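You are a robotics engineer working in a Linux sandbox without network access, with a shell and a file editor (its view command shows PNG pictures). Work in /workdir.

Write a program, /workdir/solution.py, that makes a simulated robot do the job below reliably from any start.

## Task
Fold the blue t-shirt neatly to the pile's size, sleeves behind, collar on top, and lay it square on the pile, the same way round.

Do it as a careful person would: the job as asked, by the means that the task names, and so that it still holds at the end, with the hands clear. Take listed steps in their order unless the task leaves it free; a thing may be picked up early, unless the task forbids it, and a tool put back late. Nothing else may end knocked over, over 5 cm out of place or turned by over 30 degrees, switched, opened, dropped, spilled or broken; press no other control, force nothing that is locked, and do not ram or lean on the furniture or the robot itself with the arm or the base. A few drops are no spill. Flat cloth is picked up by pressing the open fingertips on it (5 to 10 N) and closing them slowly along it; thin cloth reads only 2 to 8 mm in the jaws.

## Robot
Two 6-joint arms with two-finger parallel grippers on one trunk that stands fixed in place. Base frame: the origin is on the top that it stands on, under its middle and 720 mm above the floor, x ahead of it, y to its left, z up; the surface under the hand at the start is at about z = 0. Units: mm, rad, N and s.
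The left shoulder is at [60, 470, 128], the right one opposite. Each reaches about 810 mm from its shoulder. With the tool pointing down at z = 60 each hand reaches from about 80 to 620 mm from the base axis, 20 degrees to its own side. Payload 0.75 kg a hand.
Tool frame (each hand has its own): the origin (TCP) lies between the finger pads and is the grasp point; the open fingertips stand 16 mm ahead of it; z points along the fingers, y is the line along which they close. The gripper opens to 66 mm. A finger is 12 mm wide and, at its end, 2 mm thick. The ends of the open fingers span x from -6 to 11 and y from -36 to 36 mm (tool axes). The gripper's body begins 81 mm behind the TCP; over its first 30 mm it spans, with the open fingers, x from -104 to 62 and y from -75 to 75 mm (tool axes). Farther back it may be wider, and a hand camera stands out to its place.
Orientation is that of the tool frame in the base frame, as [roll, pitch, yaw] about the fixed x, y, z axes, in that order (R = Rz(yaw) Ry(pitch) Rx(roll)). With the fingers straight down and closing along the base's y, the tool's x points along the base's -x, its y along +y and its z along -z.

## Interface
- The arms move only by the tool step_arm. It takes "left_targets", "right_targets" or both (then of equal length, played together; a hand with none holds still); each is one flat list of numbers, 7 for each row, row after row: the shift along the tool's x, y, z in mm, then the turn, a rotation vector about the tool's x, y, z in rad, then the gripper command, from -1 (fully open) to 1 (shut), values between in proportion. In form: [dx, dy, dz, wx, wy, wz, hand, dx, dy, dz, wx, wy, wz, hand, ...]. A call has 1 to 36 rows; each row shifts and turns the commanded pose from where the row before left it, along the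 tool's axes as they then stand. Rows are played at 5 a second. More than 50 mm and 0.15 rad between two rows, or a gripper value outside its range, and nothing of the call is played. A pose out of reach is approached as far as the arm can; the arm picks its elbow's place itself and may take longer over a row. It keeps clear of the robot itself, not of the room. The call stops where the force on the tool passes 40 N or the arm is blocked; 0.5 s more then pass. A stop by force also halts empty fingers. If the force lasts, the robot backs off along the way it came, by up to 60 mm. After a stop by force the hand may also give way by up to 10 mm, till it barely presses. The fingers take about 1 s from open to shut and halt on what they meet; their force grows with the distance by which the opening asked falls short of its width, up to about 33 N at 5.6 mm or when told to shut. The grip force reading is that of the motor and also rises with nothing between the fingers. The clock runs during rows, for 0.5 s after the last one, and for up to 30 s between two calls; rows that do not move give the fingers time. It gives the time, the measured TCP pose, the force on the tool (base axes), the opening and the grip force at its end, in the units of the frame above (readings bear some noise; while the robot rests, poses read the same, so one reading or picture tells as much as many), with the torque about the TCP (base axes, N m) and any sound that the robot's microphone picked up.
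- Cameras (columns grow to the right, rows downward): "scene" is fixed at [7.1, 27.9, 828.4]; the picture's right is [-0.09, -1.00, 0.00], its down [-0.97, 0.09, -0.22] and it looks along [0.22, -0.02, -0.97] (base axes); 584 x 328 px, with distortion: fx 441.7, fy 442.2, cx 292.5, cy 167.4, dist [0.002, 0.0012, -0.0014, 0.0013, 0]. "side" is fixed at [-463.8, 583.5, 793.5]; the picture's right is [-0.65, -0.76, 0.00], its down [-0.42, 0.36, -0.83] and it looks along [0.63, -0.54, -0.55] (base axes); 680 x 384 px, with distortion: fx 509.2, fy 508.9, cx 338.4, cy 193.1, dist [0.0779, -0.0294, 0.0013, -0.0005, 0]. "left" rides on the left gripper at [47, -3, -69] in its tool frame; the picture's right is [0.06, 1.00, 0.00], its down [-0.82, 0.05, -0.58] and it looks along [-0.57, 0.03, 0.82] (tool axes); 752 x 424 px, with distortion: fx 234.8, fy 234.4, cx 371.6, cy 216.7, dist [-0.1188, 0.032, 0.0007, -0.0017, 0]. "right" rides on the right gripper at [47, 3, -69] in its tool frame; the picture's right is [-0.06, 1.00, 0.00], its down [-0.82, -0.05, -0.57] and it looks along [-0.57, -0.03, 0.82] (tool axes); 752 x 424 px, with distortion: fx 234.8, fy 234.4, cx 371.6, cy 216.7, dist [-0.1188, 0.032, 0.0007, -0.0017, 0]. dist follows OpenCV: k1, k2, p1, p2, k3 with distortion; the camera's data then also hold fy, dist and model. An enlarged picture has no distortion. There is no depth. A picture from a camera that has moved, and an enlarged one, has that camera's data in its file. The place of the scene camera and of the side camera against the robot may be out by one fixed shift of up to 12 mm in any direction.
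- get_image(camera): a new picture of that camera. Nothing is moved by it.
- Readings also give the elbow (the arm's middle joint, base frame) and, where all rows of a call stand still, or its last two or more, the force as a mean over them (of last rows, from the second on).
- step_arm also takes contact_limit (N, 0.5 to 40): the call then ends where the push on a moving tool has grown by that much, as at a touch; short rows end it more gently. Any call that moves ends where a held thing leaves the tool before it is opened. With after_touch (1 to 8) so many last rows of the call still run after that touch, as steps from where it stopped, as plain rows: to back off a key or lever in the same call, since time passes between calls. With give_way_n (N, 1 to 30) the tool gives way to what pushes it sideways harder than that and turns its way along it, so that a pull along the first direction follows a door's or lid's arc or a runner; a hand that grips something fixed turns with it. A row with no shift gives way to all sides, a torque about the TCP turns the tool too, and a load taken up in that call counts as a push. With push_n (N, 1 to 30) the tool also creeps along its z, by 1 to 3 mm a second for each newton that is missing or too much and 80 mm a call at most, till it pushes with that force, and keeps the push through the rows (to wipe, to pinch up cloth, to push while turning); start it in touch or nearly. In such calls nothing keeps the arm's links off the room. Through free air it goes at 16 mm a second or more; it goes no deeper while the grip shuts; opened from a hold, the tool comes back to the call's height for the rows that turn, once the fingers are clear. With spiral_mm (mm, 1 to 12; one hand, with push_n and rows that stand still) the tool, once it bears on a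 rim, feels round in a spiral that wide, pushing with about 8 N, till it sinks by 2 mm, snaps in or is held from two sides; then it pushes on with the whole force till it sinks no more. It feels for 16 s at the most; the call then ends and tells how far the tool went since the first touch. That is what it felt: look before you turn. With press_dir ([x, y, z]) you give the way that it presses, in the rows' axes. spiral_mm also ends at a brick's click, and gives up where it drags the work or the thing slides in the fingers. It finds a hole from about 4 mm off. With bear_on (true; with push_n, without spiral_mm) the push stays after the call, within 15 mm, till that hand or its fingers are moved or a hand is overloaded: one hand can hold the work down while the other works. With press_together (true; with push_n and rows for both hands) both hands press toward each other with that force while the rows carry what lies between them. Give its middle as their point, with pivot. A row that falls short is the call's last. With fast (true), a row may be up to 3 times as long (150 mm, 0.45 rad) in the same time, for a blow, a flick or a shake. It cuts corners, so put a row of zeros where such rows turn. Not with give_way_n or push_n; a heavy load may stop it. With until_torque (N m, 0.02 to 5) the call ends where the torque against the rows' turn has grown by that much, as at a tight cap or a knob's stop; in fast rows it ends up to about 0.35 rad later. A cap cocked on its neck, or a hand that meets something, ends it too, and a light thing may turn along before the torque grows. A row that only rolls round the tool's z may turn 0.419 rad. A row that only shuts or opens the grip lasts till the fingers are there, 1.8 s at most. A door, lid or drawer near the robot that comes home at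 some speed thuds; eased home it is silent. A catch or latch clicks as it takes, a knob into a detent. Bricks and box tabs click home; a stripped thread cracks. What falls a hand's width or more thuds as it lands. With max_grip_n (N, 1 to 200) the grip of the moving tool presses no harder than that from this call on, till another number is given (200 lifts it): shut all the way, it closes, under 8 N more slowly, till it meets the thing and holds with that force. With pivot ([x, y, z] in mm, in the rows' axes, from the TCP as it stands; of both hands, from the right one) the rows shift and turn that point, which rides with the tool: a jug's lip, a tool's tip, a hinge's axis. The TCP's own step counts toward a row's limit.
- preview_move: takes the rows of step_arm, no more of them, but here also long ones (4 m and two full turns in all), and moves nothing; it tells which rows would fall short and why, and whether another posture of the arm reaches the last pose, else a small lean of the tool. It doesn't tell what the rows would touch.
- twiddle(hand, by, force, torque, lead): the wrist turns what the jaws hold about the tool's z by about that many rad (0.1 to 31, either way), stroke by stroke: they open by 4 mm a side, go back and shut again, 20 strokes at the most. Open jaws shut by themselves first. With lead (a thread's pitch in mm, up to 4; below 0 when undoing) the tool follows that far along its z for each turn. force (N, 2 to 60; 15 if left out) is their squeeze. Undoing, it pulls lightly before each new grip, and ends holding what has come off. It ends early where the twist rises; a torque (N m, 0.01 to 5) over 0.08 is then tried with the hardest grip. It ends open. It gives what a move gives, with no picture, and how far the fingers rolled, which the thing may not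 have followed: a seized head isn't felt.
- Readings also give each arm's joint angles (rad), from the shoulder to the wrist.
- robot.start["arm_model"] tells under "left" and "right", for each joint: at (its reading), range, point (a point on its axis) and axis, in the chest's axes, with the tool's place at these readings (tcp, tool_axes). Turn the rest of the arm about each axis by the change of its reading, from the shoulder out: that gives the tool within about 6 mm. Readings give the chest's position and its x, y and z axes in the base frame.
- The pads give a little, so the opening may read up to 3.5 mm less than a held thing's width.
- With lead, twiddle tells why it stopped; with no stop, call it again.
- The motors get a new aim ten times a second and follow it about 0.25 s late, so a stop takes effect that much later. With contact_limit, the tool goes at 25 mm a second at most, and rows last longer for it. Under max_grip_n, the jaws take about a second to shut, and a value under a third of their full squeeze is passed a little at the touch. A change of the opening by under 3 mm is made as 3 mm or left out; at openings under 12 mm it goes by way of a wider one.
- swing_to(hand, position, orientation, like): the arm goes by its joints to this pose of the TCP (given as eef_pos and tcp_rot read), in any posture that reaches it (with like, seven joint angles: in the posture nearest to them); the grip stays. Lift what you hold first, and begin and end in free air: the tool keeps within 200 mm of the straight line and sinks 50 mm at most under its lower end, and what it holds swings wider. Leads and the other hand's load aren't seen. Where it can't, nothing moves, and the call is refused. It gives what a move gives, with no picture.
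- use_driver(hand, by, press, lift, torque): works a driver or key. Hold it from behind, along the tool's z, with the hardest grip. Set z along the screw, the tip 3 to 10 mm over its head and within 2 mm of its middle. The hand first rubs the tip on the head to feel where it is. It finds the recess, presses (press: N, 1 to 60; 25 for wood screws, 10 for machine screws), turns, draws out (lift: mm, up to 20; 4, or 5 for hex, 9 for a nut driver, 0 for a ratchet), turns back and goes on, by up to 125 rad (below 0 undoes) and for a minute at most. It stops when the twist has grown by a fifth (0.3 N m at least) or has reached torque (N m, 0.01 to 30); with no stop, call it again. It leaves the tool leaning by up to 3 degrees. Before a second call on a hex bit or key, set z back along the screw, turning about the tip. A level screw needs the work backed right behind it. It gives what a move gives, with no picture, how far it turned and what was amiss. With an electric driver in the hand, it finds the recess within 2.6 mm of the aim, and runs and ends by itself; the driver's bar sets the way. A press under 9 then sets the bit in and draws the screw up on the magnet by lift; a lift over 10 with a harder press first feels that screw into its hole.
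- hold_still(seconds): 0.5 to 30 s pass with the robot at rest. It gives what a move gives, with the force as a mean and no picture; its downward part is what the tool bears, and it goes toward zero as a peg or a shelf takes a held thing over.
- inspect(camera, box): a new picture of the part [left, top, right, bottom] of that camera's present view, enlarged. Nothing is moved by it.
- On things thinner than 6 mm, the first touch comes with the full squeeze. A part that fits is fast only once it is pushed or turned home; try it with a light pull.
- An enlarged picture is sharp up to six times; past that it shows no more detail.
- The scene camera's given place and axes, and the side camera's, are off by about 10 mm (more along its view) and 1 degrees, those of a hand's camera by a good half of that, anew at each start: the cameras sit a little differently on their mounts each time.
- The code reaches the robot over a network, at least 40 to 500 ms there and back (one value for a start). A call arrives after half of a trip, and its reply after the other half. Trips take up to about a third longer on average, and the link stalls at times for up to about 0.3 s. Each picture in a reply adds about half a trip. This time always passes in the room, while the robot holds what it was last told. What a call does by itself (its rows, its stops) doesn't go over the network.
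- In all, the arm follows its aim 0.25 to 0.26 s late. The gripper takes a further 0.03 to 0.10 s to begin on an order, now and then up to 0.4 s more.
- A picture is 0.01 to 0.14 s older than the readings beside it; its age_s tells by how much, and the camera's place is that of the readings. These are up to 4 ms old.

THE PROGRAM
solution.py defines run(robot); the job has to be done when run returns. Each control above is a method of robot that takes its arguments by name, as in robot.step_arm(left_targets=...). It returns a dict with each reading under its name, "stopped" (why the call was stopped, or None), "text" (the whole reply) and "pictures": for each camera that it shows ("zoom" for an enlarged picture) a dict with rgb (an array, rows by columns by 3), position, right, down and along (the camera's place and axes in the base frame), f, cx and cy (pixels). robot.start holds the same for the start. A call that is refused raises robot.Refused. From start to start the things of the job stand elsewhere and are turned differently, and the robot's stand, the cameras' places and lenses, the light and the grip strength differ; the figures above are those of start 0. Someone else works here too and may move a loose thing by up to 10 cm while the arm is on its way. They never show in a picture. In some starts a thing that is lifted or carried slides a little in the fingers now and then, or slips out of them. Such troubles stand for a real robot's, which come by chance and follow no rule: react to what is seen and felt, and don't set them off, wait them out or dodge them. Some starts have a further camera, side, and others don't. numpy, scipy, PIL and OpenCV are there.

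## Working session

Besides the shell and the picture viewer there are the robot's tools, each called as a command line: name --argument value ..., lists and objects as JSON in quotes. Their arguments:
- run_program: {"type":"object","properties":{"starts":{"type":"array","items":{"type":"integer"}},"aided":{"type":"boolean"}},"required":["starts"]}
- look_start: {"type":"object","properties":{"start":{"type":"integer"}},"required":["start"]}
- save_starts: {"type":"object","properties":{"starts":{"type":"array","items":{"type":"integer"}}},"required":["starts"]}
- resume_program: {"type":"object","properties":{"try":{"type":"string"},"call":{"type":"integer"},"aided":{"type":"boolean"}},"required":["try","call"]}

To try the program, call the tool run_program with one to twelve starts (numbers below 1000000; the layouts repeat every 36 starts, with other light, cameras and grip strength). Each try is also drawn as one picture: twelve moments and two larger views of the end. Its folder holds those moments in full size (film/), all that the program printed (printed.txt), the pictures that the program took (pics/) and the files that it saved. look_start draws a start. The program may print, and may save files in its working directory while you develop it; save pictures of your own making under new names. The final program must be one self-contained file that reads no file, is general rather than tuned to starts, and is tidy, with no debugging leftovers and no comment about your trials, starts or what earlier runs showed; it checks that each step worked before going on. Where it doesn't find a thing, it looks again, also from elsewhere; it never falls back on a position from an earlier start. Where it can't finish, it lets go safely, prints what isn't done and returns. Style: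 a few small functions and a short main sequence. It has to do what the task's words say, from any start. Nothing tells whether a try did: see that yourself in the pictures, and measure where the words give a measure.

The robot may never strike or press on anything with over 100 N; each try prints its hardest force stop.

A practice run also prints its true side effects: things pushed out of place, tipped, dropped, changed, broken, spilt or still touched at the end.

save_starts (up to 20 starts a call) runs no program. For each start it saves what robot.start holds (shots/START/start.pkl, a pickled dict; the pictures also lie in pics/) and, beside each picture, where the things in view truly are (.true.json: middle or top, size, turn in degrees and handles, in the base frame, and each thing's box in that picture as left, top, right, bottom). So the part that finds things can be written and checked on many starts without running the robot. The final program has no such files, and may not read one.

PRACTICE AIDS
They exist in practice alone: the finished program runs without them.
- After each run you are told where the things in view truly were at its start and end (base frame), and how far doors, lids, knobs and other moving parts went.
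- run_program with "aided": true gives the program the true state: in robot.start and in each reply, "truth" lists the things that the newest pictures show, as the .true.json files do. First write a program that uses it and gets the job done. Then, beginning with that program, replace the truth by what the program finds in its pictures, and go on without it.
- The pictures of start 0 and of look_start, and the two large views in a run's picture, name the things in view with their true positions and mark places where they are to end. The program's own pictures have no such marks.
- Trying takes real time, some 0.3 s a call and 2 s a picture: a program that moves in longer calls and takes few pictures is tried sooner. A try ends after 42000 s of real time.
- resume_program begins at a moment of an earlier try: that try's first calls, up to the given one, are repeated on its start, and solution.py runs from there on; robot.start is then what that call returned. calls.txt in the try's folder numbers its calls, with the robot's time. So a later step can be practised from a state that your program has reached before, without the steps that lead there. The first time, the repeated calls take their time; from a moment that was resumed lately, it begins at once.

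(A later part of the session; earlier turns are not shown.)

```bash
cd /workdir; ls; cmp solution.py dev/core_v21.py && echo same_as_v21; diff dev/core_v21.py dev/core.py; wc -l solution.py
```

```text
dev
pics
runs
shots
solution.py
start0
view
same_as_v21
53a54,56
> # The way on which the doubled strip is laid on the pile: v, the height over the pile, and how far it is still lifted.
> WAY_DOWN = [(117, 221, 1), (108, 204, 1), (80, 176, 1), (-20, 81, 0.6), (-77, 37, 0), (-94, 26, 0)]
> 
786c789
<     squarely across. Gives the holds as they have come out, drawn a little apart."""
---
>     squarely across. Gives the holds as they have come out, drawn apart so that no pleat forms between them."""
797c800
<         holds[hand] = fold.inside((position + rotation.apply((0, 0, TO_TIPS)))[:2])[0] + 3 * np.sign(u), lean
---
>         holds[hand] = fold.inside((position + rotation.apply((0, 0, TO_TIPS)))[:2])[0] + 7 * np.sign(u), lean
800a804,809
> def turned(pile, angle):
>     """The pile's frame turned about its folded end."""
>     folded_end = (0, -FOLDED_LENGTH / 2)
>     return pile.pinned(folded_end, pile.at(folded_end), angle)
> 
> 
802,804c811,813
<     """The pile's frame, turned about its folded end against the swing of the hanging collar end. That goes toward
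<     the side that was folded last, or away from the far hand if that has to lean more for the sake of its reach."""
<     far, folded_end = near_and_far(pile)[1], (0, -FOLDED_LENGTH / 2)
---
>     """The pile's frame, turned against the swing of the hanging collar end. That goes toward the side that was
>     folded last, or away from the far hand if that has to lean more for the sake of its reach."""
>     far = near_and_far(pile)[1]
807c816
<     return pile.pinned(folded_end, pile.at(folded_end), np.interp(more_lean, (0, 0.25), (-0.03 * way, 0.045)))
---
>     return turned(pile, np.interp(more_lean, (0, 0.25), (-0.03 * way, 0.045)))
810,813c819,820
< def lay_on_pile(arms, fold, width, pile, way):
<     """Lift the strip across its middle, so that it hangs doubled, and lay it down from the collar on."""
<     holds, high = take_strip(arms, fold, width, way, *near_and_far(pile)), PILE_TOP + FOLDED_LENGTH + 14
<     pile = against_swing(pile, holds, high, way)
---
> def lift_strip(arms, holds, fold, pile, high):
>     """Lift the strip across its middle, so that it hangs doubled, and bring it over the pile's collar."""
818c825,828
<     for v, z, lifted in ((117, 221, 1), (108, 204, 1), (80, 176, 1), (-20, 81, 0.6), (-77, 37, 0), (-94, 26, 0)):
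---
> 
> 
> def lay_down(arms, holds, pile, path):
>     for v, z, lifted in path:
820a831,856
> 
> 
> def find_collar(view, pile):
>     """How far the shirt's collar lies beside the pile's middle, and the share of its outline that agrees."""
>     collar, score = fit(view, SHIRT, Frame(pile.at((0, 116)), pile.angle + np.pi), COLLAR[0], (75, 30), 50, 0.15)
>     return pile.inside(collar.origin)[0], score
> 
> 
> def off_middle(arms, pile):
>     """How far the shirt's collar and shoulders lie beside the pile's middle; 0 if the scene camera cannot tell."""
>     view = View(arms, "scene", blue_or_glare, PILE_TOP + 8)
>     collar, score = find_collar(view, pile)
>     left, right = (edge(view, pile.at((0, 62)), side * pile.u) for side in (-1, 1))
>     return (collar + right - left) / 3 if score > 0.7 and abs(left + right - PILE_SIZE[0]) < 40 else 0
> 
> 
> def lay_on_pile(arms, fold, width, pile, way):
>     """Lay the doubled strip down from the collar on. If it lies askew, raise the folded end again and turn it."""
>     in_scene, score = fit_pile(View(arms, "scene", pale, RIM_LEVEL), pile, 40, 0.05)
>     holds, high = take_strip(arms, fold, width, way, *near_and_far(pile)), PILE_TOP + FOLDED_LENGTH + 14
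>     pile = against_swing(pile, holds, high, way)
>     lift_strip(arms, holds, fold, pile, high)
>     lay_down(arms, holds, pile, WAY_DOWN)
>     askew = off_middle(arms, in_scene) if score > 0.45 else 0
>     if abs(askew) > 7:
>         lay_down(arms, holds, turned(pile, np.clip(askew / 155, -0.13, 0.13)), WAY_DOWN[-3:])
830,832c866,867
<     collar, _ = fit(view, SHIRT, Frame(pile.at((0, 116)), pile.angle + np.pi), COLLAR[0], (75, 30), 50, 0.15)
<     off_middle = pile.inside(collar.origin)[0] - (gaps[0][1] - gaps[0][0]) / 2
<     return np.abs([*np.ravel(gaps), *np.sum(gaps, 1), off_middle]).max()
---
>     collar = find_collar(view, pile)[0] - (gaps[0][1] - gaps[0][0]) / 2
>     return np.abs([*np.ravel(gaps), *np.sum(gaps, 1), collar]).max()
870 solution.py
```

```bash
cd /workdir; cat dev/core.py
```

```text
"""Fold the crumpled blue t-shirt and lay it on the pile.

The shirt is lifted by its cuffs and spread, taken again at the hem and at a shoulder, laid down
to and fro so that both sides and sleeves fold behind, picked up across its middle and laid doubled
on the pile. Lengths are in mm and angles in rad, in the base frame unless a Frame is named.
"""
from collections import namedtuple
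from contextlib import suppress

import cv2
import numpy as np
from scipy.ndimage import binary_dilation, binary_erosion, binary_fill_holes
from scipy.optimize import least_squares
from scipy.spatial.transform import Rotation

HANDS = ("left", "right")
SIDE = {"left": 1, "right": -1}
ARM_ROOT = {hand: np.array([60.0, 470 * SIDE[hand], 128]) for hand in HANDS}
REACH, TO_TIPS = 782, 12
OPEN, SHUT, KEEP = 66, 0, np.nan

# The spread shirt: u across from its middle, v from the collar down to the hem.
HALF_SHIRT = [(0, 8), (30, 6), (53, 0), (140, 43), (247, 100), (199, 180), (157, 171), (157, 422)]
SHIRT = HALF_SHIRT + [(-u, v) for u, v in HALF_SHIRT[::-1]]
STRIP_WIDTH, STRIP_LENGTH, FOLDED_LENGTH = 172, 422, 229

# The crumpled shirt from above: u runs from the cuff at one end to the cuff at the other.
HEAP = [(238, 22), (208, 51), (195, 46), (148, 56), (112, 73), (85, 61), (61, 70), (38, 52), (37, 13),
        (25, 5), (5, 4), (-6, -18), (8, -29), (11, -38), (-7, -83), (17, -107), (44, -97), (61, -103),
        (133, -69), (161, -84), (189, -60), (196, -46), (249, -22)]

# A place to pinch: its point on an outline, the way that the hand faces there, the hand's lean and opening,
# how far (mm, rad) it may be from a guess, its height, and the parts of the outline (middle, half size)
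# by which it is found at first and at last. The collar's two corners keep the shoulder from sliding along its seam.
Grip = namedtuple("Grip", "name outline point facing lean jaws doubt z parts")
COLLAR = (0, 8), (90, 40)
CUFFS = (Grip("the first cuff", HEAP, (8, -14), (1, 0), 0.3, 50, (110, 0.15), 18, [((8, -14), (90, 100))]),
         Grip("the second cuff", HEAP, (230, -10), (-1, 0), 0.3, 44, (110, 0.15), 8, [((230, -10), (90, 100))]))
HEM = Grip("the hem", SHIRT, (96, 401), (0, -1), 0.25, 60, (75, 0.6), 5, [((130, 415), (85, 60))])
SHOULDER = Grip("the shoulder", SHIRT, (89, 36), (0, 1), 0.2, 46, (36, 0.2), 6, [((62, 8), (80, 50)), COLLAR])

# The rim of the pile's top (u, v from its middle toward the collar, z); its print is a hole in the outline.
HALF_RIM = [(0, 95, 30), (19, 96, 31), (37, 100, 32), (52, 104, 31), (64, 94, 33), (79, 89, 33), (90, 82, 33),
            (89, 44, 37), (87, 0, 39), (85, -55, 38), (83, -92, 36), (77, -104, 33), (54, -108, 33), (0, -112, 32)]
RIM = np.array(HALF_RIM + [(-u, v, z) for u, v, z in HALF_RIM[-2::-1]], float)
HALF_PILE = [corner[:2] for corner in HALF_RIM] + [(0, -69), (21, -60), (30, -39), (21, -18), (0, -9)]
PILE = HALF_PILE + [(-u, v) for u, v in HALF_PILE[::-1]]
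PILE_SIZE, RIM_LEVEL, PILE_TOP = (189, 224), 35, 42

# Views of the pile for the hand beside it and for the other: distance, slant outward and sideways, turn of the hand.
NEAR_VIEWS = [(340, 0, 0, 0), (200, 0, 0.2, -1.8), (200, -0.15, 0, 0), (200, 0, -0.25, 1.8), (340, 0, -0.2, 1.8)]
FAR_VIEWS = [(340, 0.65, -0.3, -1.8), (340, 0.9, 0, 0), (200, 0.9, -0.3, 0), (200, 0.65, 0, 1.5), (340, 0.6, 0, 1.8)]

# The way on which the doubled strip is laid on the pile: v, the height over the pile, and how far it is still lifted.
WAY_DOWN = [(117, 221, 1), (108, 204, 1), (80, 176, 1), (-20, 81, 0.6), (-77, 37, 0), (-94, 26, 0)]

# By how much each joint and two tilts of the tool are usually misread.
USUAL_OFFSETS = np.radians([0.9, 0.25, 0.3, 2.3, 2.3, 2.5, 0.5, 0.5])


class Trouble(Exception):
    """A step has not worked and the job cannot go on."""


# ---------------------------------------------------------------- geometry

def unit(angle):
    return np.array([np.cos(angle), np.sin(angle)])


def heading(vector):
    return np.arctan2(vector[1], vector[0])


def left_of(vector):
    return np.array([-vector[1], vector[0]])


def wrap(angle, around=0.0, period=2 * np.pi):
    return around + (angle - around + period / 2) % period - period / 2


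class Frame:
    """Axes on the table with v along angle; u lies to its right, or to its left if flip is -1."""

    def __init__(self, origin, angle, flip=1):
        self.origin, self.angle, self.flip = np.array(origin, float), angle, flip
        self.v = unit(angle)
        self.u = -flip * left_of(self.v)

    def at(self, points):
        return self.origin + np.asarray(points, float) @ [self.u, self.v]

    def inside(self, xy):
        return (np.asarray(xy) - self.origin) @ np.transpose([self.u, self.v])

    def pinned(self, point, xy, turn=0.0):
        """This frame turned and shifted so that its own point comes to lie at xy."""
        angle = self.angle + turn
        return Frame(xy - Frame((0, 0), angle, self.flip).at(point), angle, self.flip)


# ---------------------------------------------------------------- arms

def aim(xy=(KEEP, KEEP), z=KEEP, yaw=KEEP, lean=(KEEP, KEEP), jaws=KEEP):
    """A goal for one hand. It faces along yaw, closes across that, and its fingers tilt toward lean."""
    return np.array([*xy, z, yaw, *lean, jaws], float)


def tilt(lean):
    return Rotation.from_rotvec(np.asarray(lean) @ [[0, -1, 0], [1, 0, 0]])


def orientation(lean, yaw):
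    return tilt(lean) * Rotation.from_euler("yz", [np.pi, yaw])


def posture(hand, wrists):
    """For each place of the wrist: the upper arm's angle from upright and the forearm's direction."""
    arm = wrists - ARM_ROOT[hand]
    length, level = np.linalg.norm(arm, axis=1), np.linalg.norm(arm[:, :2], axis=1)
    slope, bend = np.arctan2(level, arm[:, 2]), np.arccos(np.minimum(length / 606, 1))
    return slope - bend, np.c_[arm[:, :2] * (np.sin(slope + bend) / level)[:, None], np.cos(slope + bend)]


def joints(hand, position, rotation):
    """Points and axes of the arm's six joints at a tool pose, and of two tilts of the tool itself."""
    root, (tool_x, tool_y, fingers) = ARM_ROOT[hand], rotation.apply(np.eye(3))
    wrist, tips = position - 200 * fingers, position + 16 * fingers
    forearm = posture(hand, wrist[None])[1][0]
    across = (*left_of(unit(heading(wrist - root))), 0)
    axes = np.array([(0, 0, 1), across, across, forearm, np.cross(forearm, fingers), fingers, tool_x, tool_y])
    points = np.array([root, root, wrist - 300 * forearm, wrist, wrist, wrist, tips, tips])
    return points, axes / np.linalg.norm(axes, axis=1)[:, None]


def joint_angles(hand, position, rotation):
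    """The angles of the joints that carry weight, in the order of joints()."""
    fingers = rotation.apply([0, 0, 1])
    wrist = position - 200 * fingers
    (upper_arm,), (forearm,) = posture(hand, wrist[None])
    elbow, pitch = np.arccos(forearm[2]) - upper_arm, np.arccos(forearm @ fingers)
    return np.array([heading(wrist - ARM_ROOT[hand]), upper_arm, elbow, 0, pitch, 0, 0, 0])


def trailing(angles):
    """How far each joint trails its command, going back and forth; the shoulder's way back is against the load."""
    reach = np.sin(angles[1]) + np.sin(angles[1] + angles[2])
    return np.radians([[-0.1, -0.1 - 0.42 * reach ** 2, -0.7, 0, -0.4, 0, 0, 0], [0.1, 0.5, 0.3, 0, 0.2, 0, 0, 0]])


def displaced(hand, pose, offsets):
    """The tool pose that results when the joints are turned by small offsets."""
    (position, rotation), (points, axes) = pose, joints(hand, *pose)
    turns = axes * offsets[:, None]
    return position + np.cross(turns, position - points).sum(0), Rotation.from_rotvec(turns.sum(0)) * rotation


def from_pole(points):
    """The distance from the axis of the camera pole, which leans back between the arms."""
    return np.hypot(points[..., 0] + np.interp(points[..., 2], [55, 425], [0, 117]), points[..., 1])


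def strain(hand, goal, leans):
    """How far each lean is from what the arm can do at a goal without meeting its own stand.
    A straight wrist, at which the arm may stall, counts a little too."""
    root = ARM_ROOT[hand]
    wrist, body, bulge = (goal[:3] + tilt(leans).apply((*ahead * unit(goal[3]), up))
                          for ahead, up in ((0, 200), (24, 69), (37, 56)))
    (upper_arm, forearm), fingers = posture(hand, wrist), (goal[:3] - wrist) / 200
    straightness = (forearm * fingers).sum(1)
    excess = [np.linalg.norm(wrist - root, axis=1) - 594,
              300 * (upper_arm - 1.39),
              200 * (np.cos(2.08) - straightness),
              10 * (0.27 + fingers[:, 2] - forearm[:, 2] * straightness),
              45 - ((wrist - root)[:, :2] * (1, -SIDE[hand])).max(1),
              175 - np.linalg.norm(bulge - (*root[:2], 61), axis=1),
              130 - from_pole(body),
              93 - from_pole(wrist - forearm * np.arange(0, 200, 40)[:, None, None]).min(0)]
    return np.maximum(excess, 0).sum(0)


def nearest_lean(hand, goal):
    """The goal's lean, or the nearest one that the arm can take; the fingers go level only if they must."""
    lean = goal[4:6]
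    if strain(hand, goal, lean[None])[0] > 0:
        for spacing in (0.1, 0.01):
            leans = lean + spacing * np.mgrid[-16:17, -16:17].reshape(2, -1).T
            change, flat = np.linalg.norm(leans - goal[4:6], axis=1), np.linalg.norm(leans, axis=1) - 1.3
            lean = leans[np.argmin(strain(hand, goal, leans) + change + 4 * np.maximum(flat, 0))]
    return lean


def into_reach(hand, xy, z):
    """The least level shift that brings a place within the hand's reach."""
    back, above = ARM_ROOT[hand][:2] - xy, max(z - ARM_ROOT[hand][2], 112)
    return back * max(0, 1 - np.sqrt(REACH ** 2 - above ** 2) / np.linalg.norm(back))


def tool_pose(hand, goal):
    return goal[:3], orientation(nearest_lean(hand, goal), goal[3])


def levelled(hand, goal):
    """The goal turned so that the hand faces the way it has to lean, which keeps both fingertips level."""
    lean = nearest_lean(hand, goal)
    return aim(goal[:2], goal[2], heading(lean), lean, goal[6])


def jaw_command(opening):
    return float(np.clip(1 - 2 * opening / OPEN, -1, 1))


class Arms:
    """Moves the hands through goals. Readings and commands differ from the real poses by the joints' offsets."""

    def __init__(self, robot):
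        self.robot, self.readings = robot, robot.start
        self.goal, self.sent, self.angles, self.lead = {}, {}, {}, {}
        self.offsets, self.mounts = dict.fromkeys(HANDS, np.zeros(8)), dict.fromkeys(HANDS, np.zeros(3))
        self.greys = dict.fromkeys(HANDS, 0)
        for hand in HANDS:
            self.take_measured(hand, self.opening(hand))

    def read_pose(self, hand):
        return np.array(self.readings[hand + "_eef_pos"]), Rotation.from_euler("xyz", self.readings[hand + "_tcp_rot"])

    def pose(self, hand):
        return displaced(hand, self.read_pose(hand), self.offsets[hand])

    def opening(self, hand):
        return self.readings[hand + "_gripper_width"]

    def holds(self, hand):
        return 1 < self.opening(hand) < 15

    def take_measured(self, hand, jaws):
        self.sent[hand], (position, rotation) = self.read_pose(hand), self.pose(hand)
        self.angles[hand], self.lead[hand] = joint_angles(hand, position, rotation), np.zeros(8)
        fingers = rotation.apply([0, 0, 1])
        lean = unit(heading(fingers)) * np.arccos(np.clip(-fingers[2], -1, 1))
        yaw = heading((tilt(lean).inv() * rotation).apply([-1, 0, 0]))
        self.goal[hand] = aim(position[:2], position[2], wrap(yaw, heading(position - ARM_ROOT[hand])), lean, jaws)

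    def command(self, hand, goal):
        """The pose to send for a goal: it allows for the offsets and leads each joint the way that it moves."""
        pose = tool_pose(hand, goal)
        angles = joint_angles(hand, *pose)
        self.lead[hand] = np.clip(self.lead[hand] + 4 * wrap(angles - self.angles[hand]), *trailing(angles))
        self.angles[hand] = angles
        return displaced(hand, pose, self.lead[hand] - self.offsets[hand])

    def true_up(self, hand):
        """Make the next move good what the hand has sagged; in height alone if the cloth may be pulling at it."""
        position, rotation = displaced(hand, self.read_pose(hand), self.lead[hand])
        if self.goal[hand][6] == SHUT:
            position[:2], rotation = self.sent[hand][0][:2], self.sent[hand][1]
        self.sent[hand] = position, rotation

    def true_up_together(self):
        """Make the next move good what both hands have trailed, except along the cloth that they hold between them."""
        gaps = {hand: displaced(hand, self.read_pose(hand), self.lead[hand])[0] - self.sent[hand][0] for hand in HANDS}
        between = self.sent["left"][0] - self.sent["right"][0]
        pull = between * (between @ (gaps["left"] - gaps["right"])) / (2 * between @ between)
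        for hand in HANDS:
            self.sent[hand] = self.sent[hand][0] + gaps[hand] - SIDE[hand] * pull, self.sent[hand][1]

    def plan(self, leg, hands, step):
        """Rows that lead the hands to the goals of one leg, each with the pose where it ends."""
        start = dict(self.goal)
        for hand in set(hands) & set(leg):
            goal = self.goal[hand] = np.where(np.isnan(leg[hand]), start[hand], leg[hand])
            goal[:2] += into_reach(hand, goal[:2], goal[2])
            goal[3] = wrap(goal[3], heading(goal[:2] - ARM_ROOT[hand][:2]))
        ways = {hand: self.goal[hand] - start[hand] for hand in hands}
        count = max(max(np.linalg.norm(way[:3]) / leg.get("step", step), np.linalg.norm(way[3:6]) / 0.13)
                    for way in ways.values())
        for share in np.linspace(0, 1, max(int(np.ceil(count)), leg.get("rows", 1)) + 1)[1:]:
            poses = {hand: self.command(hand, start[hand] + ways[hand] * share) for hand in hands}
            steps = {hand: (position - self.sent[hand][0], (self.sent[hand][1].inv() * rotation).as_rotvec())
                     for hand, (position, rotation) in poses.items()}
            parts = 1 + int(max(max(np.linalg.norm(shift) / 49.5, np.linalg.norm(turn) / 0.149)
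                                for shift, turn in steps.values()))
            for _ in range(parts):
                row = {}
                for hand, (shift, turn) in steps.items():
                    position, rotation = self.sent[hand]
                    row[hand] = [*rotation.inv().apply(shift / parts), *turn / parts, jaw_command(self.goal[hand][6])]
                    self.sent[hand] = position + shift / parts, rotation * Rotation.from_rotvec(turn / parts)
                yield row, dict(self.sent)

    def move(self, *legs, step=45, **options):
        """Play legs like {hand: aim(...)}; a leg may also name its "step" in mm or its least number of "rows"."""
        hands = [hand for hand in HANDS if any(hand in leg for leg in legs)]
        rows = [row for leg in legs for row in self.plan(leg, hands, step)]
        for first in range(0, len(rows), 36):
< truncated lines 297-608 >
...(arms)
    return pile


def survey(arms, pile):
    """Look at the pile from many postures of both arms; this gives its place and the offsets of their joints."""
    views = []
    for hand, plan in zip(near_and_far(pile), (NEAR_VIEWS, FAR_VIEWS)):
        views += [look_at_pile(arms, hand, pile, *how) for how in plan]
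        arms.park([hand])
    return reconcile(arms, views, pile)


def pile_guesses(arms):
    """Likely places of the pile as the parked hands and the scene camera see them, the best first."""
    fits = [fit_pile(View(arms, name, pale, RIM_LEVEL), Frame((200, 230 * side), 0), 140, np.pi)
            for hand, side in SIDE.items() for name in (hand, "scene")]
    return [frame for frame, _ in sorted(fits, key=lambda found: -found[1])]


def find_pile(arms):
    """The pile's frame, with v toward its collar."""
    for guess in pile_guesses(arms):
        hand = near_and_far(guess)[0]
        pile, score = fit_pile(look_at_pile(arms, hand, guess, *NEAR_VIEWS[0]), guess, 120, np.pi)
        if score > 0.33:
            return survey(arms, pile)
        arms.park([hand])
    raise Trouble("the pile was not found")


def check_pile(arms, pile):
    """The pile's place, found anew if it has been moved."""
    hand = near_and_far(pile)[0]
    seen, score = fit_pile(look_at_pile(arms, hand, pile, *NEAR_VIEWS[0]), pile, 120, 0.5)
    arms.park([hand])
    stayed = score > 0.25 and np.abs(pile.inside(seen.at(RIM[:, :2])) - RIM[:, :2]).max() < 13
    return pile if stayed else find_pile(arms)


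# ---------------------------------------------------------------- folding

def take(arms, frame, thickness=1, **grips):
    """Find and pinch the grips that are named for the hands, looking first where frame has them.
    If they do not agree with each other, the shirt has been moved in between and they are sought anew."""
    for _ in range(3):
        goals = {hand: home_in(arms, hand, grip, frame) for hand, grip in grips.items()}
        shifts = [goals[hand][:2] - frame.at(grip.point) for hand, grip in grips.items()]
        if np.linalg.norm(shifts[-1] - shifts[0]) < 45:
            break
        frame = Frame(frame.origin + shifts[-1], frame.angle, frame.flip)
    arms.pinch(goals, " and ".join(grip.name for grip in grips.values()), thickness)


def spread(arms, way):
    """Let the shirt hang by its cuffs and lay it face up with the hem toward x * way; the left hand lets go.
    Gives the frame in which the hem is to be expected."""
    x, y, early, last = (330, 95, (-48, -44), 175) if way > 0 else (160, 130, (40, 10), 140)

    def hold(back, half, z, lean, **pace):
        return dict({hand: aim((x - way * back, y + side * half), z, -side * np.pi / 2, (0, -side * lean))
                     for hand, side in SIDE.items()}, **pace)

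    arms.carry(dict({hand: aim(z=100) for hand in HANDS}, step=30), hold(way * (x - 270), 160, 280, 0.5),
               hold(way * (x - 270), 215, 420, 0.6))
    arms.carry(hold(early[0], 220, 415, 0.6), hold(early[1], 228, 365, 0.5, step=25), hold(0, 228, 320, 0.4, step=15))
    left_x = max(190, x - 225 * way)
    arms.carry(hold(90, 228, 260, 0.4),
               dict(left=aim((left_x, y + 228), last, lean=(0, -0.3)),
                    right=aim((max(135, x - 225 * way), y - 228), last)),
               dict(left=aim((left_x, y + 210), 150 if way > 0 else 70)))
    arms.let_go(["left"])
    arms.move(dict(left=aim((280, y + 170), 300, jaws=OPEN)))
    return Frame((0, 0), np.pi / 2 * (1 - way), way).pinned(HEM.point, (311, -40) if way > 0 else (174, 48))


def lay_collar(arms, way):
    """Hang the shirt by cuff and hem and lay its collar part flat; the right hand lets go. The cloth between the
    hands stays a little slack, or the collar would buckle. Gives the frame in which the shoulder is to be expected."""
    y = -200 if way > 0 else 0
    if way > 0:
        path = [((-70, 182, 519), (-70, -90, 430)), ((-89, 171, 472), (-85, -112, 405), 25),
                ((-164, 164, 412), (-160, -120, 345), 20), ((0, 332, 142), (180, 120, 70), 35)]
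    else:
        path = [((-70, 215, 530), (-70, -90, 430)), ((-165, 198, 480), (-160, -120, 405), 25),
                ((-140, 216, 365), (-130, -100, 290), 35), ((-20, 360, 150), (160, 105, 70), 35)]

    def hold(hem, cuff, step=45):
        return dict({hand: aim((282 + way * ahead, y + left), z, yaw, (0, 0)) for hand, (ahead, left, z), yaw
                     in zip(HANDS, (hem, cuff), (-np.pi / 2, np.pi / 2 * (1 + way)))}, step=step)

    arms.carry(dict(left=aim(z=100), right=aim(z=200), step=30),
               dict(left=aim((270 + 40 * way, y + 170), 400, -np.pi / 2 * (1 + way / 2), (0, -0.3)),
                    right=aim((270 - 40 * way, y - 70), 300, np.pi / 2 * (1 + way / 2), (0, 0.2))),
               hold(*path[0]), hold(*path[1]))
    arms.carry(hold(*path[2]), hold(*path[3]))
    arms.let_go(["right"])
    return Frame((0, 0), 1.6 + 0.25 * way, way).pinned(SHOULDER.point, (282 + 70 * way, y + 50 - 4 * way))


def free_place(pile, way):
    """Where the long folded strip can lie clear of the pile, in reach of both hands."""
    angle, middle, shift = (1.47, (287, -85), (0, -1)) if way > 0 else (2.1, (290, 55), (0.3, 1))
    rim = pile.at(square(1, 0.2).reshape(-1, 2) * (95, 112))
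    for distance in range(0, 200, 5):
        strip = Frame(middle + distance * np.array(shift), angle, way)
        if (np.abs(strip.inside(rim)) > (139, 223)).any(1).all():
            return strip.pinned((0, STRIP_LENGTH / 2), strip.origin)
    raise Trouble("there is no room beside the pile")


def landing_errors(arms, strip):
    """For each hand: how much farther along u than planned the first side's edge has come to lie."""
    planned = {"right": (63 - 5 * strip.flip, 112), "left": (-27 - 5 * strip.flip, 400)}
    return {hand: np.clip(edge(View(arms, hand, blue, 3), strip.at((u - 35, v)), strip.u, 70) - 35, -20, 20)
            for hand, (u, v) in planned.items()}


def fold_sides(arms, strip):
    """Hang the shirt by one side and lay it down to and fro, so that both sides come to lie under it.
    The way back follows where the first side has landed; if that is short, the strip is made narrower."""
    errors, narrower = dict.fromkeys(HANDS, 0), {"right": 5.5 + 3.5 * strip.flip, "left": 3 + 3 * strip.flip}

    def hold(u, z, lean=0.0, **pace):
        """The wider pinch at the hem has used up more cloth, so that hand keeps nearer to where the cloth lands."""
        places = {"right": (u, SHOULDER.point[1] - 3, z), "left": (u - 14 * lean, HEM.point[1] + 7, z - 10 + 20 * lean)}
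        goals, hanging = {}, min(z / 187, 1)
        for hand, (u, v, z) in places.items():
            facing, less = -strip.v * SIDE[hand], narrower[hand] - min(errors[hand], 0) / 2
            goals[hand] = aim(strip.at((u + 0.9 * errors[hand] - less * (1 - hanging), v)), z - less * hanging,
                              heading(facing), 0.15 * facing - lean * strip.u)
        return dict(goals, **pace)

    y = arms.goal["left"][1]
    arms.carry(dict(left=aim(z=200), right=aim(z=100), step=30),
               dict(left=aim((280, y - 12), 390, -np.pi / 2, (0, -0.2)),
                    right=aim((280, y - 382), 390, np.pi / 2, (0, 0.2))),
               hold(131, 369))
    arms.carry(hold(131, 369, rows=3), hold(27, 304), step=30)
    arms.carry(hold(-73, 226), hold(-104, 191), step=30)
    errors = landing_errors(arms, strip)
    arms.carry(hold(-107, 187), hold(-87, 177), hold(-50, 152, 0.1), hold(4, 120, 0.3), hold(44, 90, 0.5), step=25)
    arms.carry(hold(77, 54, 0.5), hold(92, 26, 0.5, step=12), step=25)
    arms.let_go(HANDS, away=strip.u * 12)


def measure_strip(arms, strip):
    """The strip's frame, with its origin where it is to be doubled, and its width there."""
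    collar = find_end(arms, "right", strip.at((0, 4)), -strip.v)
    arms.park(["right"])
    hem = find_end(arms, "left", strip.at((0, STRIP_LENGTH)), strip.v)
    if abs(np.linalg.norm(hem - collar) - STRIP_LENGTH) > 70:
        raise Trouble("the shirt does not lie flat with its sides folded")
    along = unit(heading(hem - collar))
    expected = collar + along * (FOLDED_LENGTH - 2)
    middle, width, _ = middle_across(arms, "left", expected, along)
    arms.park(["left"])
    if abs(width - STRIP_WIDTH) > 30:
        middle, width = expected, STRIP_WIDTH
    return Frame(middle, heading(-along)), width


def astride(frame, holds, v, z, lifted=0.0, jaws=KEEP, **pace):
    """Goals for both hands, facing each other across the v axis of frame and shifted together into reach.
    holds has the u of each hand's fingertips and its lean; the second hand leans more if it has to make room.
    As the strip is lifted (0 to 1), both lean farther inward, which keeps its sides from swinging open."""
    goals, least = {}, 0
    for hand, (u, lean) in holds.items():
        inward = -np.sign(u) * frame.u
        goals[hand] = aim(frame.at((u, v)), z, heading(inward), inward * max(lean + 0.2 * lifted, least), jaws)
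        taken = nearest_lean(hand, goals[hand])
        goals[hand][:3] += tilt(taken).apply((0, 0, TO_TIPS))
        least = 1.2 - taken @ inward
    shift = sum(into_reach(hand, goal[:2], goal[2]) for hand, goal in goals.items())
    for goal in goals.values():
        goal[:2] += shift
    return dict(goals, **pace)


def take_strip(arms, fold, width, way, near, far):
    """Pinch the strip where each side lies under it. The hand from the pile's side leans as little as lets it face
    squarely across. Gives the holds as they have come out, drawn apart so that no pleat forms between them."""
    half = 42.5 - 1.25 * way + np.clip(0.15 * (width - STRIP_WIDTH), -0.5, 2.5)
    for lean in (0.31, 0.37, 0.43, 0.49, 0.55):
        holds = {far: (-half, 0.89), near: (half, lean)}
        goals = astride(fold, holds, 0, 32, jaws=62)
        if abs(wrap(levelled(near, goals[near])[3] - goals[near][3])) < 0.1:
            break
    arms.move(astride(fold, holds, 0, 190), astride(fold, holds, 0, 70))
    arms.pinch(goals, "the strip", thickness=5, force=9, farther=-5)
    for hand, (u, lean) in holds.items():
        position, rotation = arms.pose(hand)
        holds[hand] = fold.inside((position + rotation.apply((0, 0, TO_TIPS)))[:2])[0] + 7 * np.sign(u), lean
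    return holds


def turned(pile, angle):
    """The pile's frame turned about its folded end."""
    folded_end = (0, -FOLDED_LENGTH / 2)
    return pile.pinned(folded_end, pile.at(folded_end), angle)


def against_swing(pile, holds, high, way):
    """The pile's frame, turned against the swing of the hanging collar end. That goes toward the side that was
    folded last, or away from the far hand if that has to lean more for the sake of its reach."""
    far = near_and_far(pile)[1]
    goal = astride(pile, holds, 118, high, 1)[far]
    more_lean = (nearest_lean(far, goal) - goal[4:6]) @ pile.u
    return turned(pile, np.interp(more_lean, (0, 0.25), (-0.03 * way, 0.045)))


def lift_strip(arms, holds, fold, pile, high):
    """Lift the strip across its middle, so that it hangs doubled, and bring it over the pile's collar."""
    first, last, turn = fold.at((0, 110 if pile.v[0] > 0 else 0)), pile.at((0, 118)), wrap(pile.angle - fold.angle)
    arms.carry(astride(fold, holds, 10, 82, step=25),
               *[astride(Frame(first + (last - first) * share, fold.angle + turn * share), holds, 0, high, share)
                 for share in np.linspace(0, 1, 5)], step=30)


def lay_down(arms, holds, pile, path):
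    for v, z, lifted in path:
        arms.true_up_together()
        arms.carry(astride(pile, holds, v, PILE_TOP + z, lifted, rows=3), step=25)


def find_collar(view, pile):
    """How far the shirt's collar lies beside the pile's middle, and the share of its outline that agrees."""
    collar, score = fit(view, SHIRT, Frame(pile.at((0, 116)), pile.angle + np.pi), COLLAR[0], (75, 30), 50, 0.15)
    return pile.inside(collar.origin)[0], score


def off_middle(arms, pile):
    """How far the shirt's collar and shoulders lie beside the pile's middle; 0 if the scene camera cannot tell."""
    view = View(arms, "scene", blue_or_glare, PILE_TOP + 8)
    collar, score = find_collar(view, pile)
    left, right = (edge(view, pile.at((0, 62)), side * pile.u) for side in (-1, 1))
    return (collar + right - left) / 3 if score > 0.7 and abs(left + right - PILE_SIZE[0]) < 40 else 0


def lay_on_pile(arms, fold, width, pile, way):
    """Lay the doubled strip down from the collar on. If it lies askew, raise the folded end again and turn it."""
    in_scene, score = fit_pile(View(arms, "scene", pale, RIM_LEVEL), pile, 40, 0.05)
    holds, high = take_strip(arms, fold, width, way, *near_and_far(pile)), PILE_TOP + FOLDED_LENGTH + 14
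    pile = against_swing(pile, holds, high, way)
    lift_strip(arms, holds, fold, pile, high)
    lay_down(arms, holds, pile, WAY_DOWN)
    askew = off_middle(arms, in_scene) if score > 0.45 else 0
    if abs(askew) > 7:
        lay_down(arms, holds, turned(pile, np.clip(askew / 155, -0.13, 0.13)), WAY_DOWN[-3:])
    arms.let_go(HANDS, away=-pile.v * 15)


def misfit(view, pile):
    """By how much the folded shirt's edges and size differ from the pile's, or its collar from its middle, at most."""
    gaps = []
    for way, size in zip((pile.u, pile.v), PILE_SIZE):
        starts = pile.origin + np.outer((-55, 0, 55), left_of(way))
        gaps.append([max(edge(view, start, side * way) for start in starts) - size / 2 for side in (-1, 1)])
    collar = find_collar(view, pile)[0] - (gaps[0][1] - gaps[0][0]) / 2
    return np.abs([*np.ravel(gaps), *np.sum(gaps, 1), collar]).max()


def check_result(arms, pile):
    """Look at the folded shirt from above, a second time in case it is overexposed."""
    arms.park()
    for colour in (blue, blue_or_glare):
        if misfit(look_at_pile(arms, near_and_far(pile)[0], pile, *NEAR_VIEWS[0], colour, PILE_TOP + 15), pile) <= 25:
            return
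    raise Trouble("the shirt's size, edges or collar are more than 25 mm from where they belong")


def fold_shirt(arms):
    """The whole job. way is 1 where the shirt's hem is to be spread away from the robot, and -1 where toward it."""
    arms.park()
    pile = find_pile(arms)
    heap = find_heap(arms)
    way = -np.sign(heap.u[1])
    take(arms, heap, left=CUFFS[int(way < 0)], right=CUFFS[int(way > 0)])
    take(arms, spread(arms, way), thickness=2.65, left=HEM)
    take(arms, lay_collar(arms, way), right=SHOULDER)
    strip = free_place(pile, way)
    fold_sides(arms, strip)
    fold, width = measure_strip(arms, strip)
    pile = check_pile(arms, pile)
    lay_on_pile(arms, fold, width, pile, way)
    check_result(arms, pile)


def run(robot):
    arms = Arms(robot)
    try:
        fold_shirt(arms)
    except (Trouble, robot.Refused) as trouble:
        print("Not done:", trouble)
        with suppress(Trouble, robot.Refused):
            arms.put_down()
    with suppress(Trouble, robot.Refused):
        arms.park()
```

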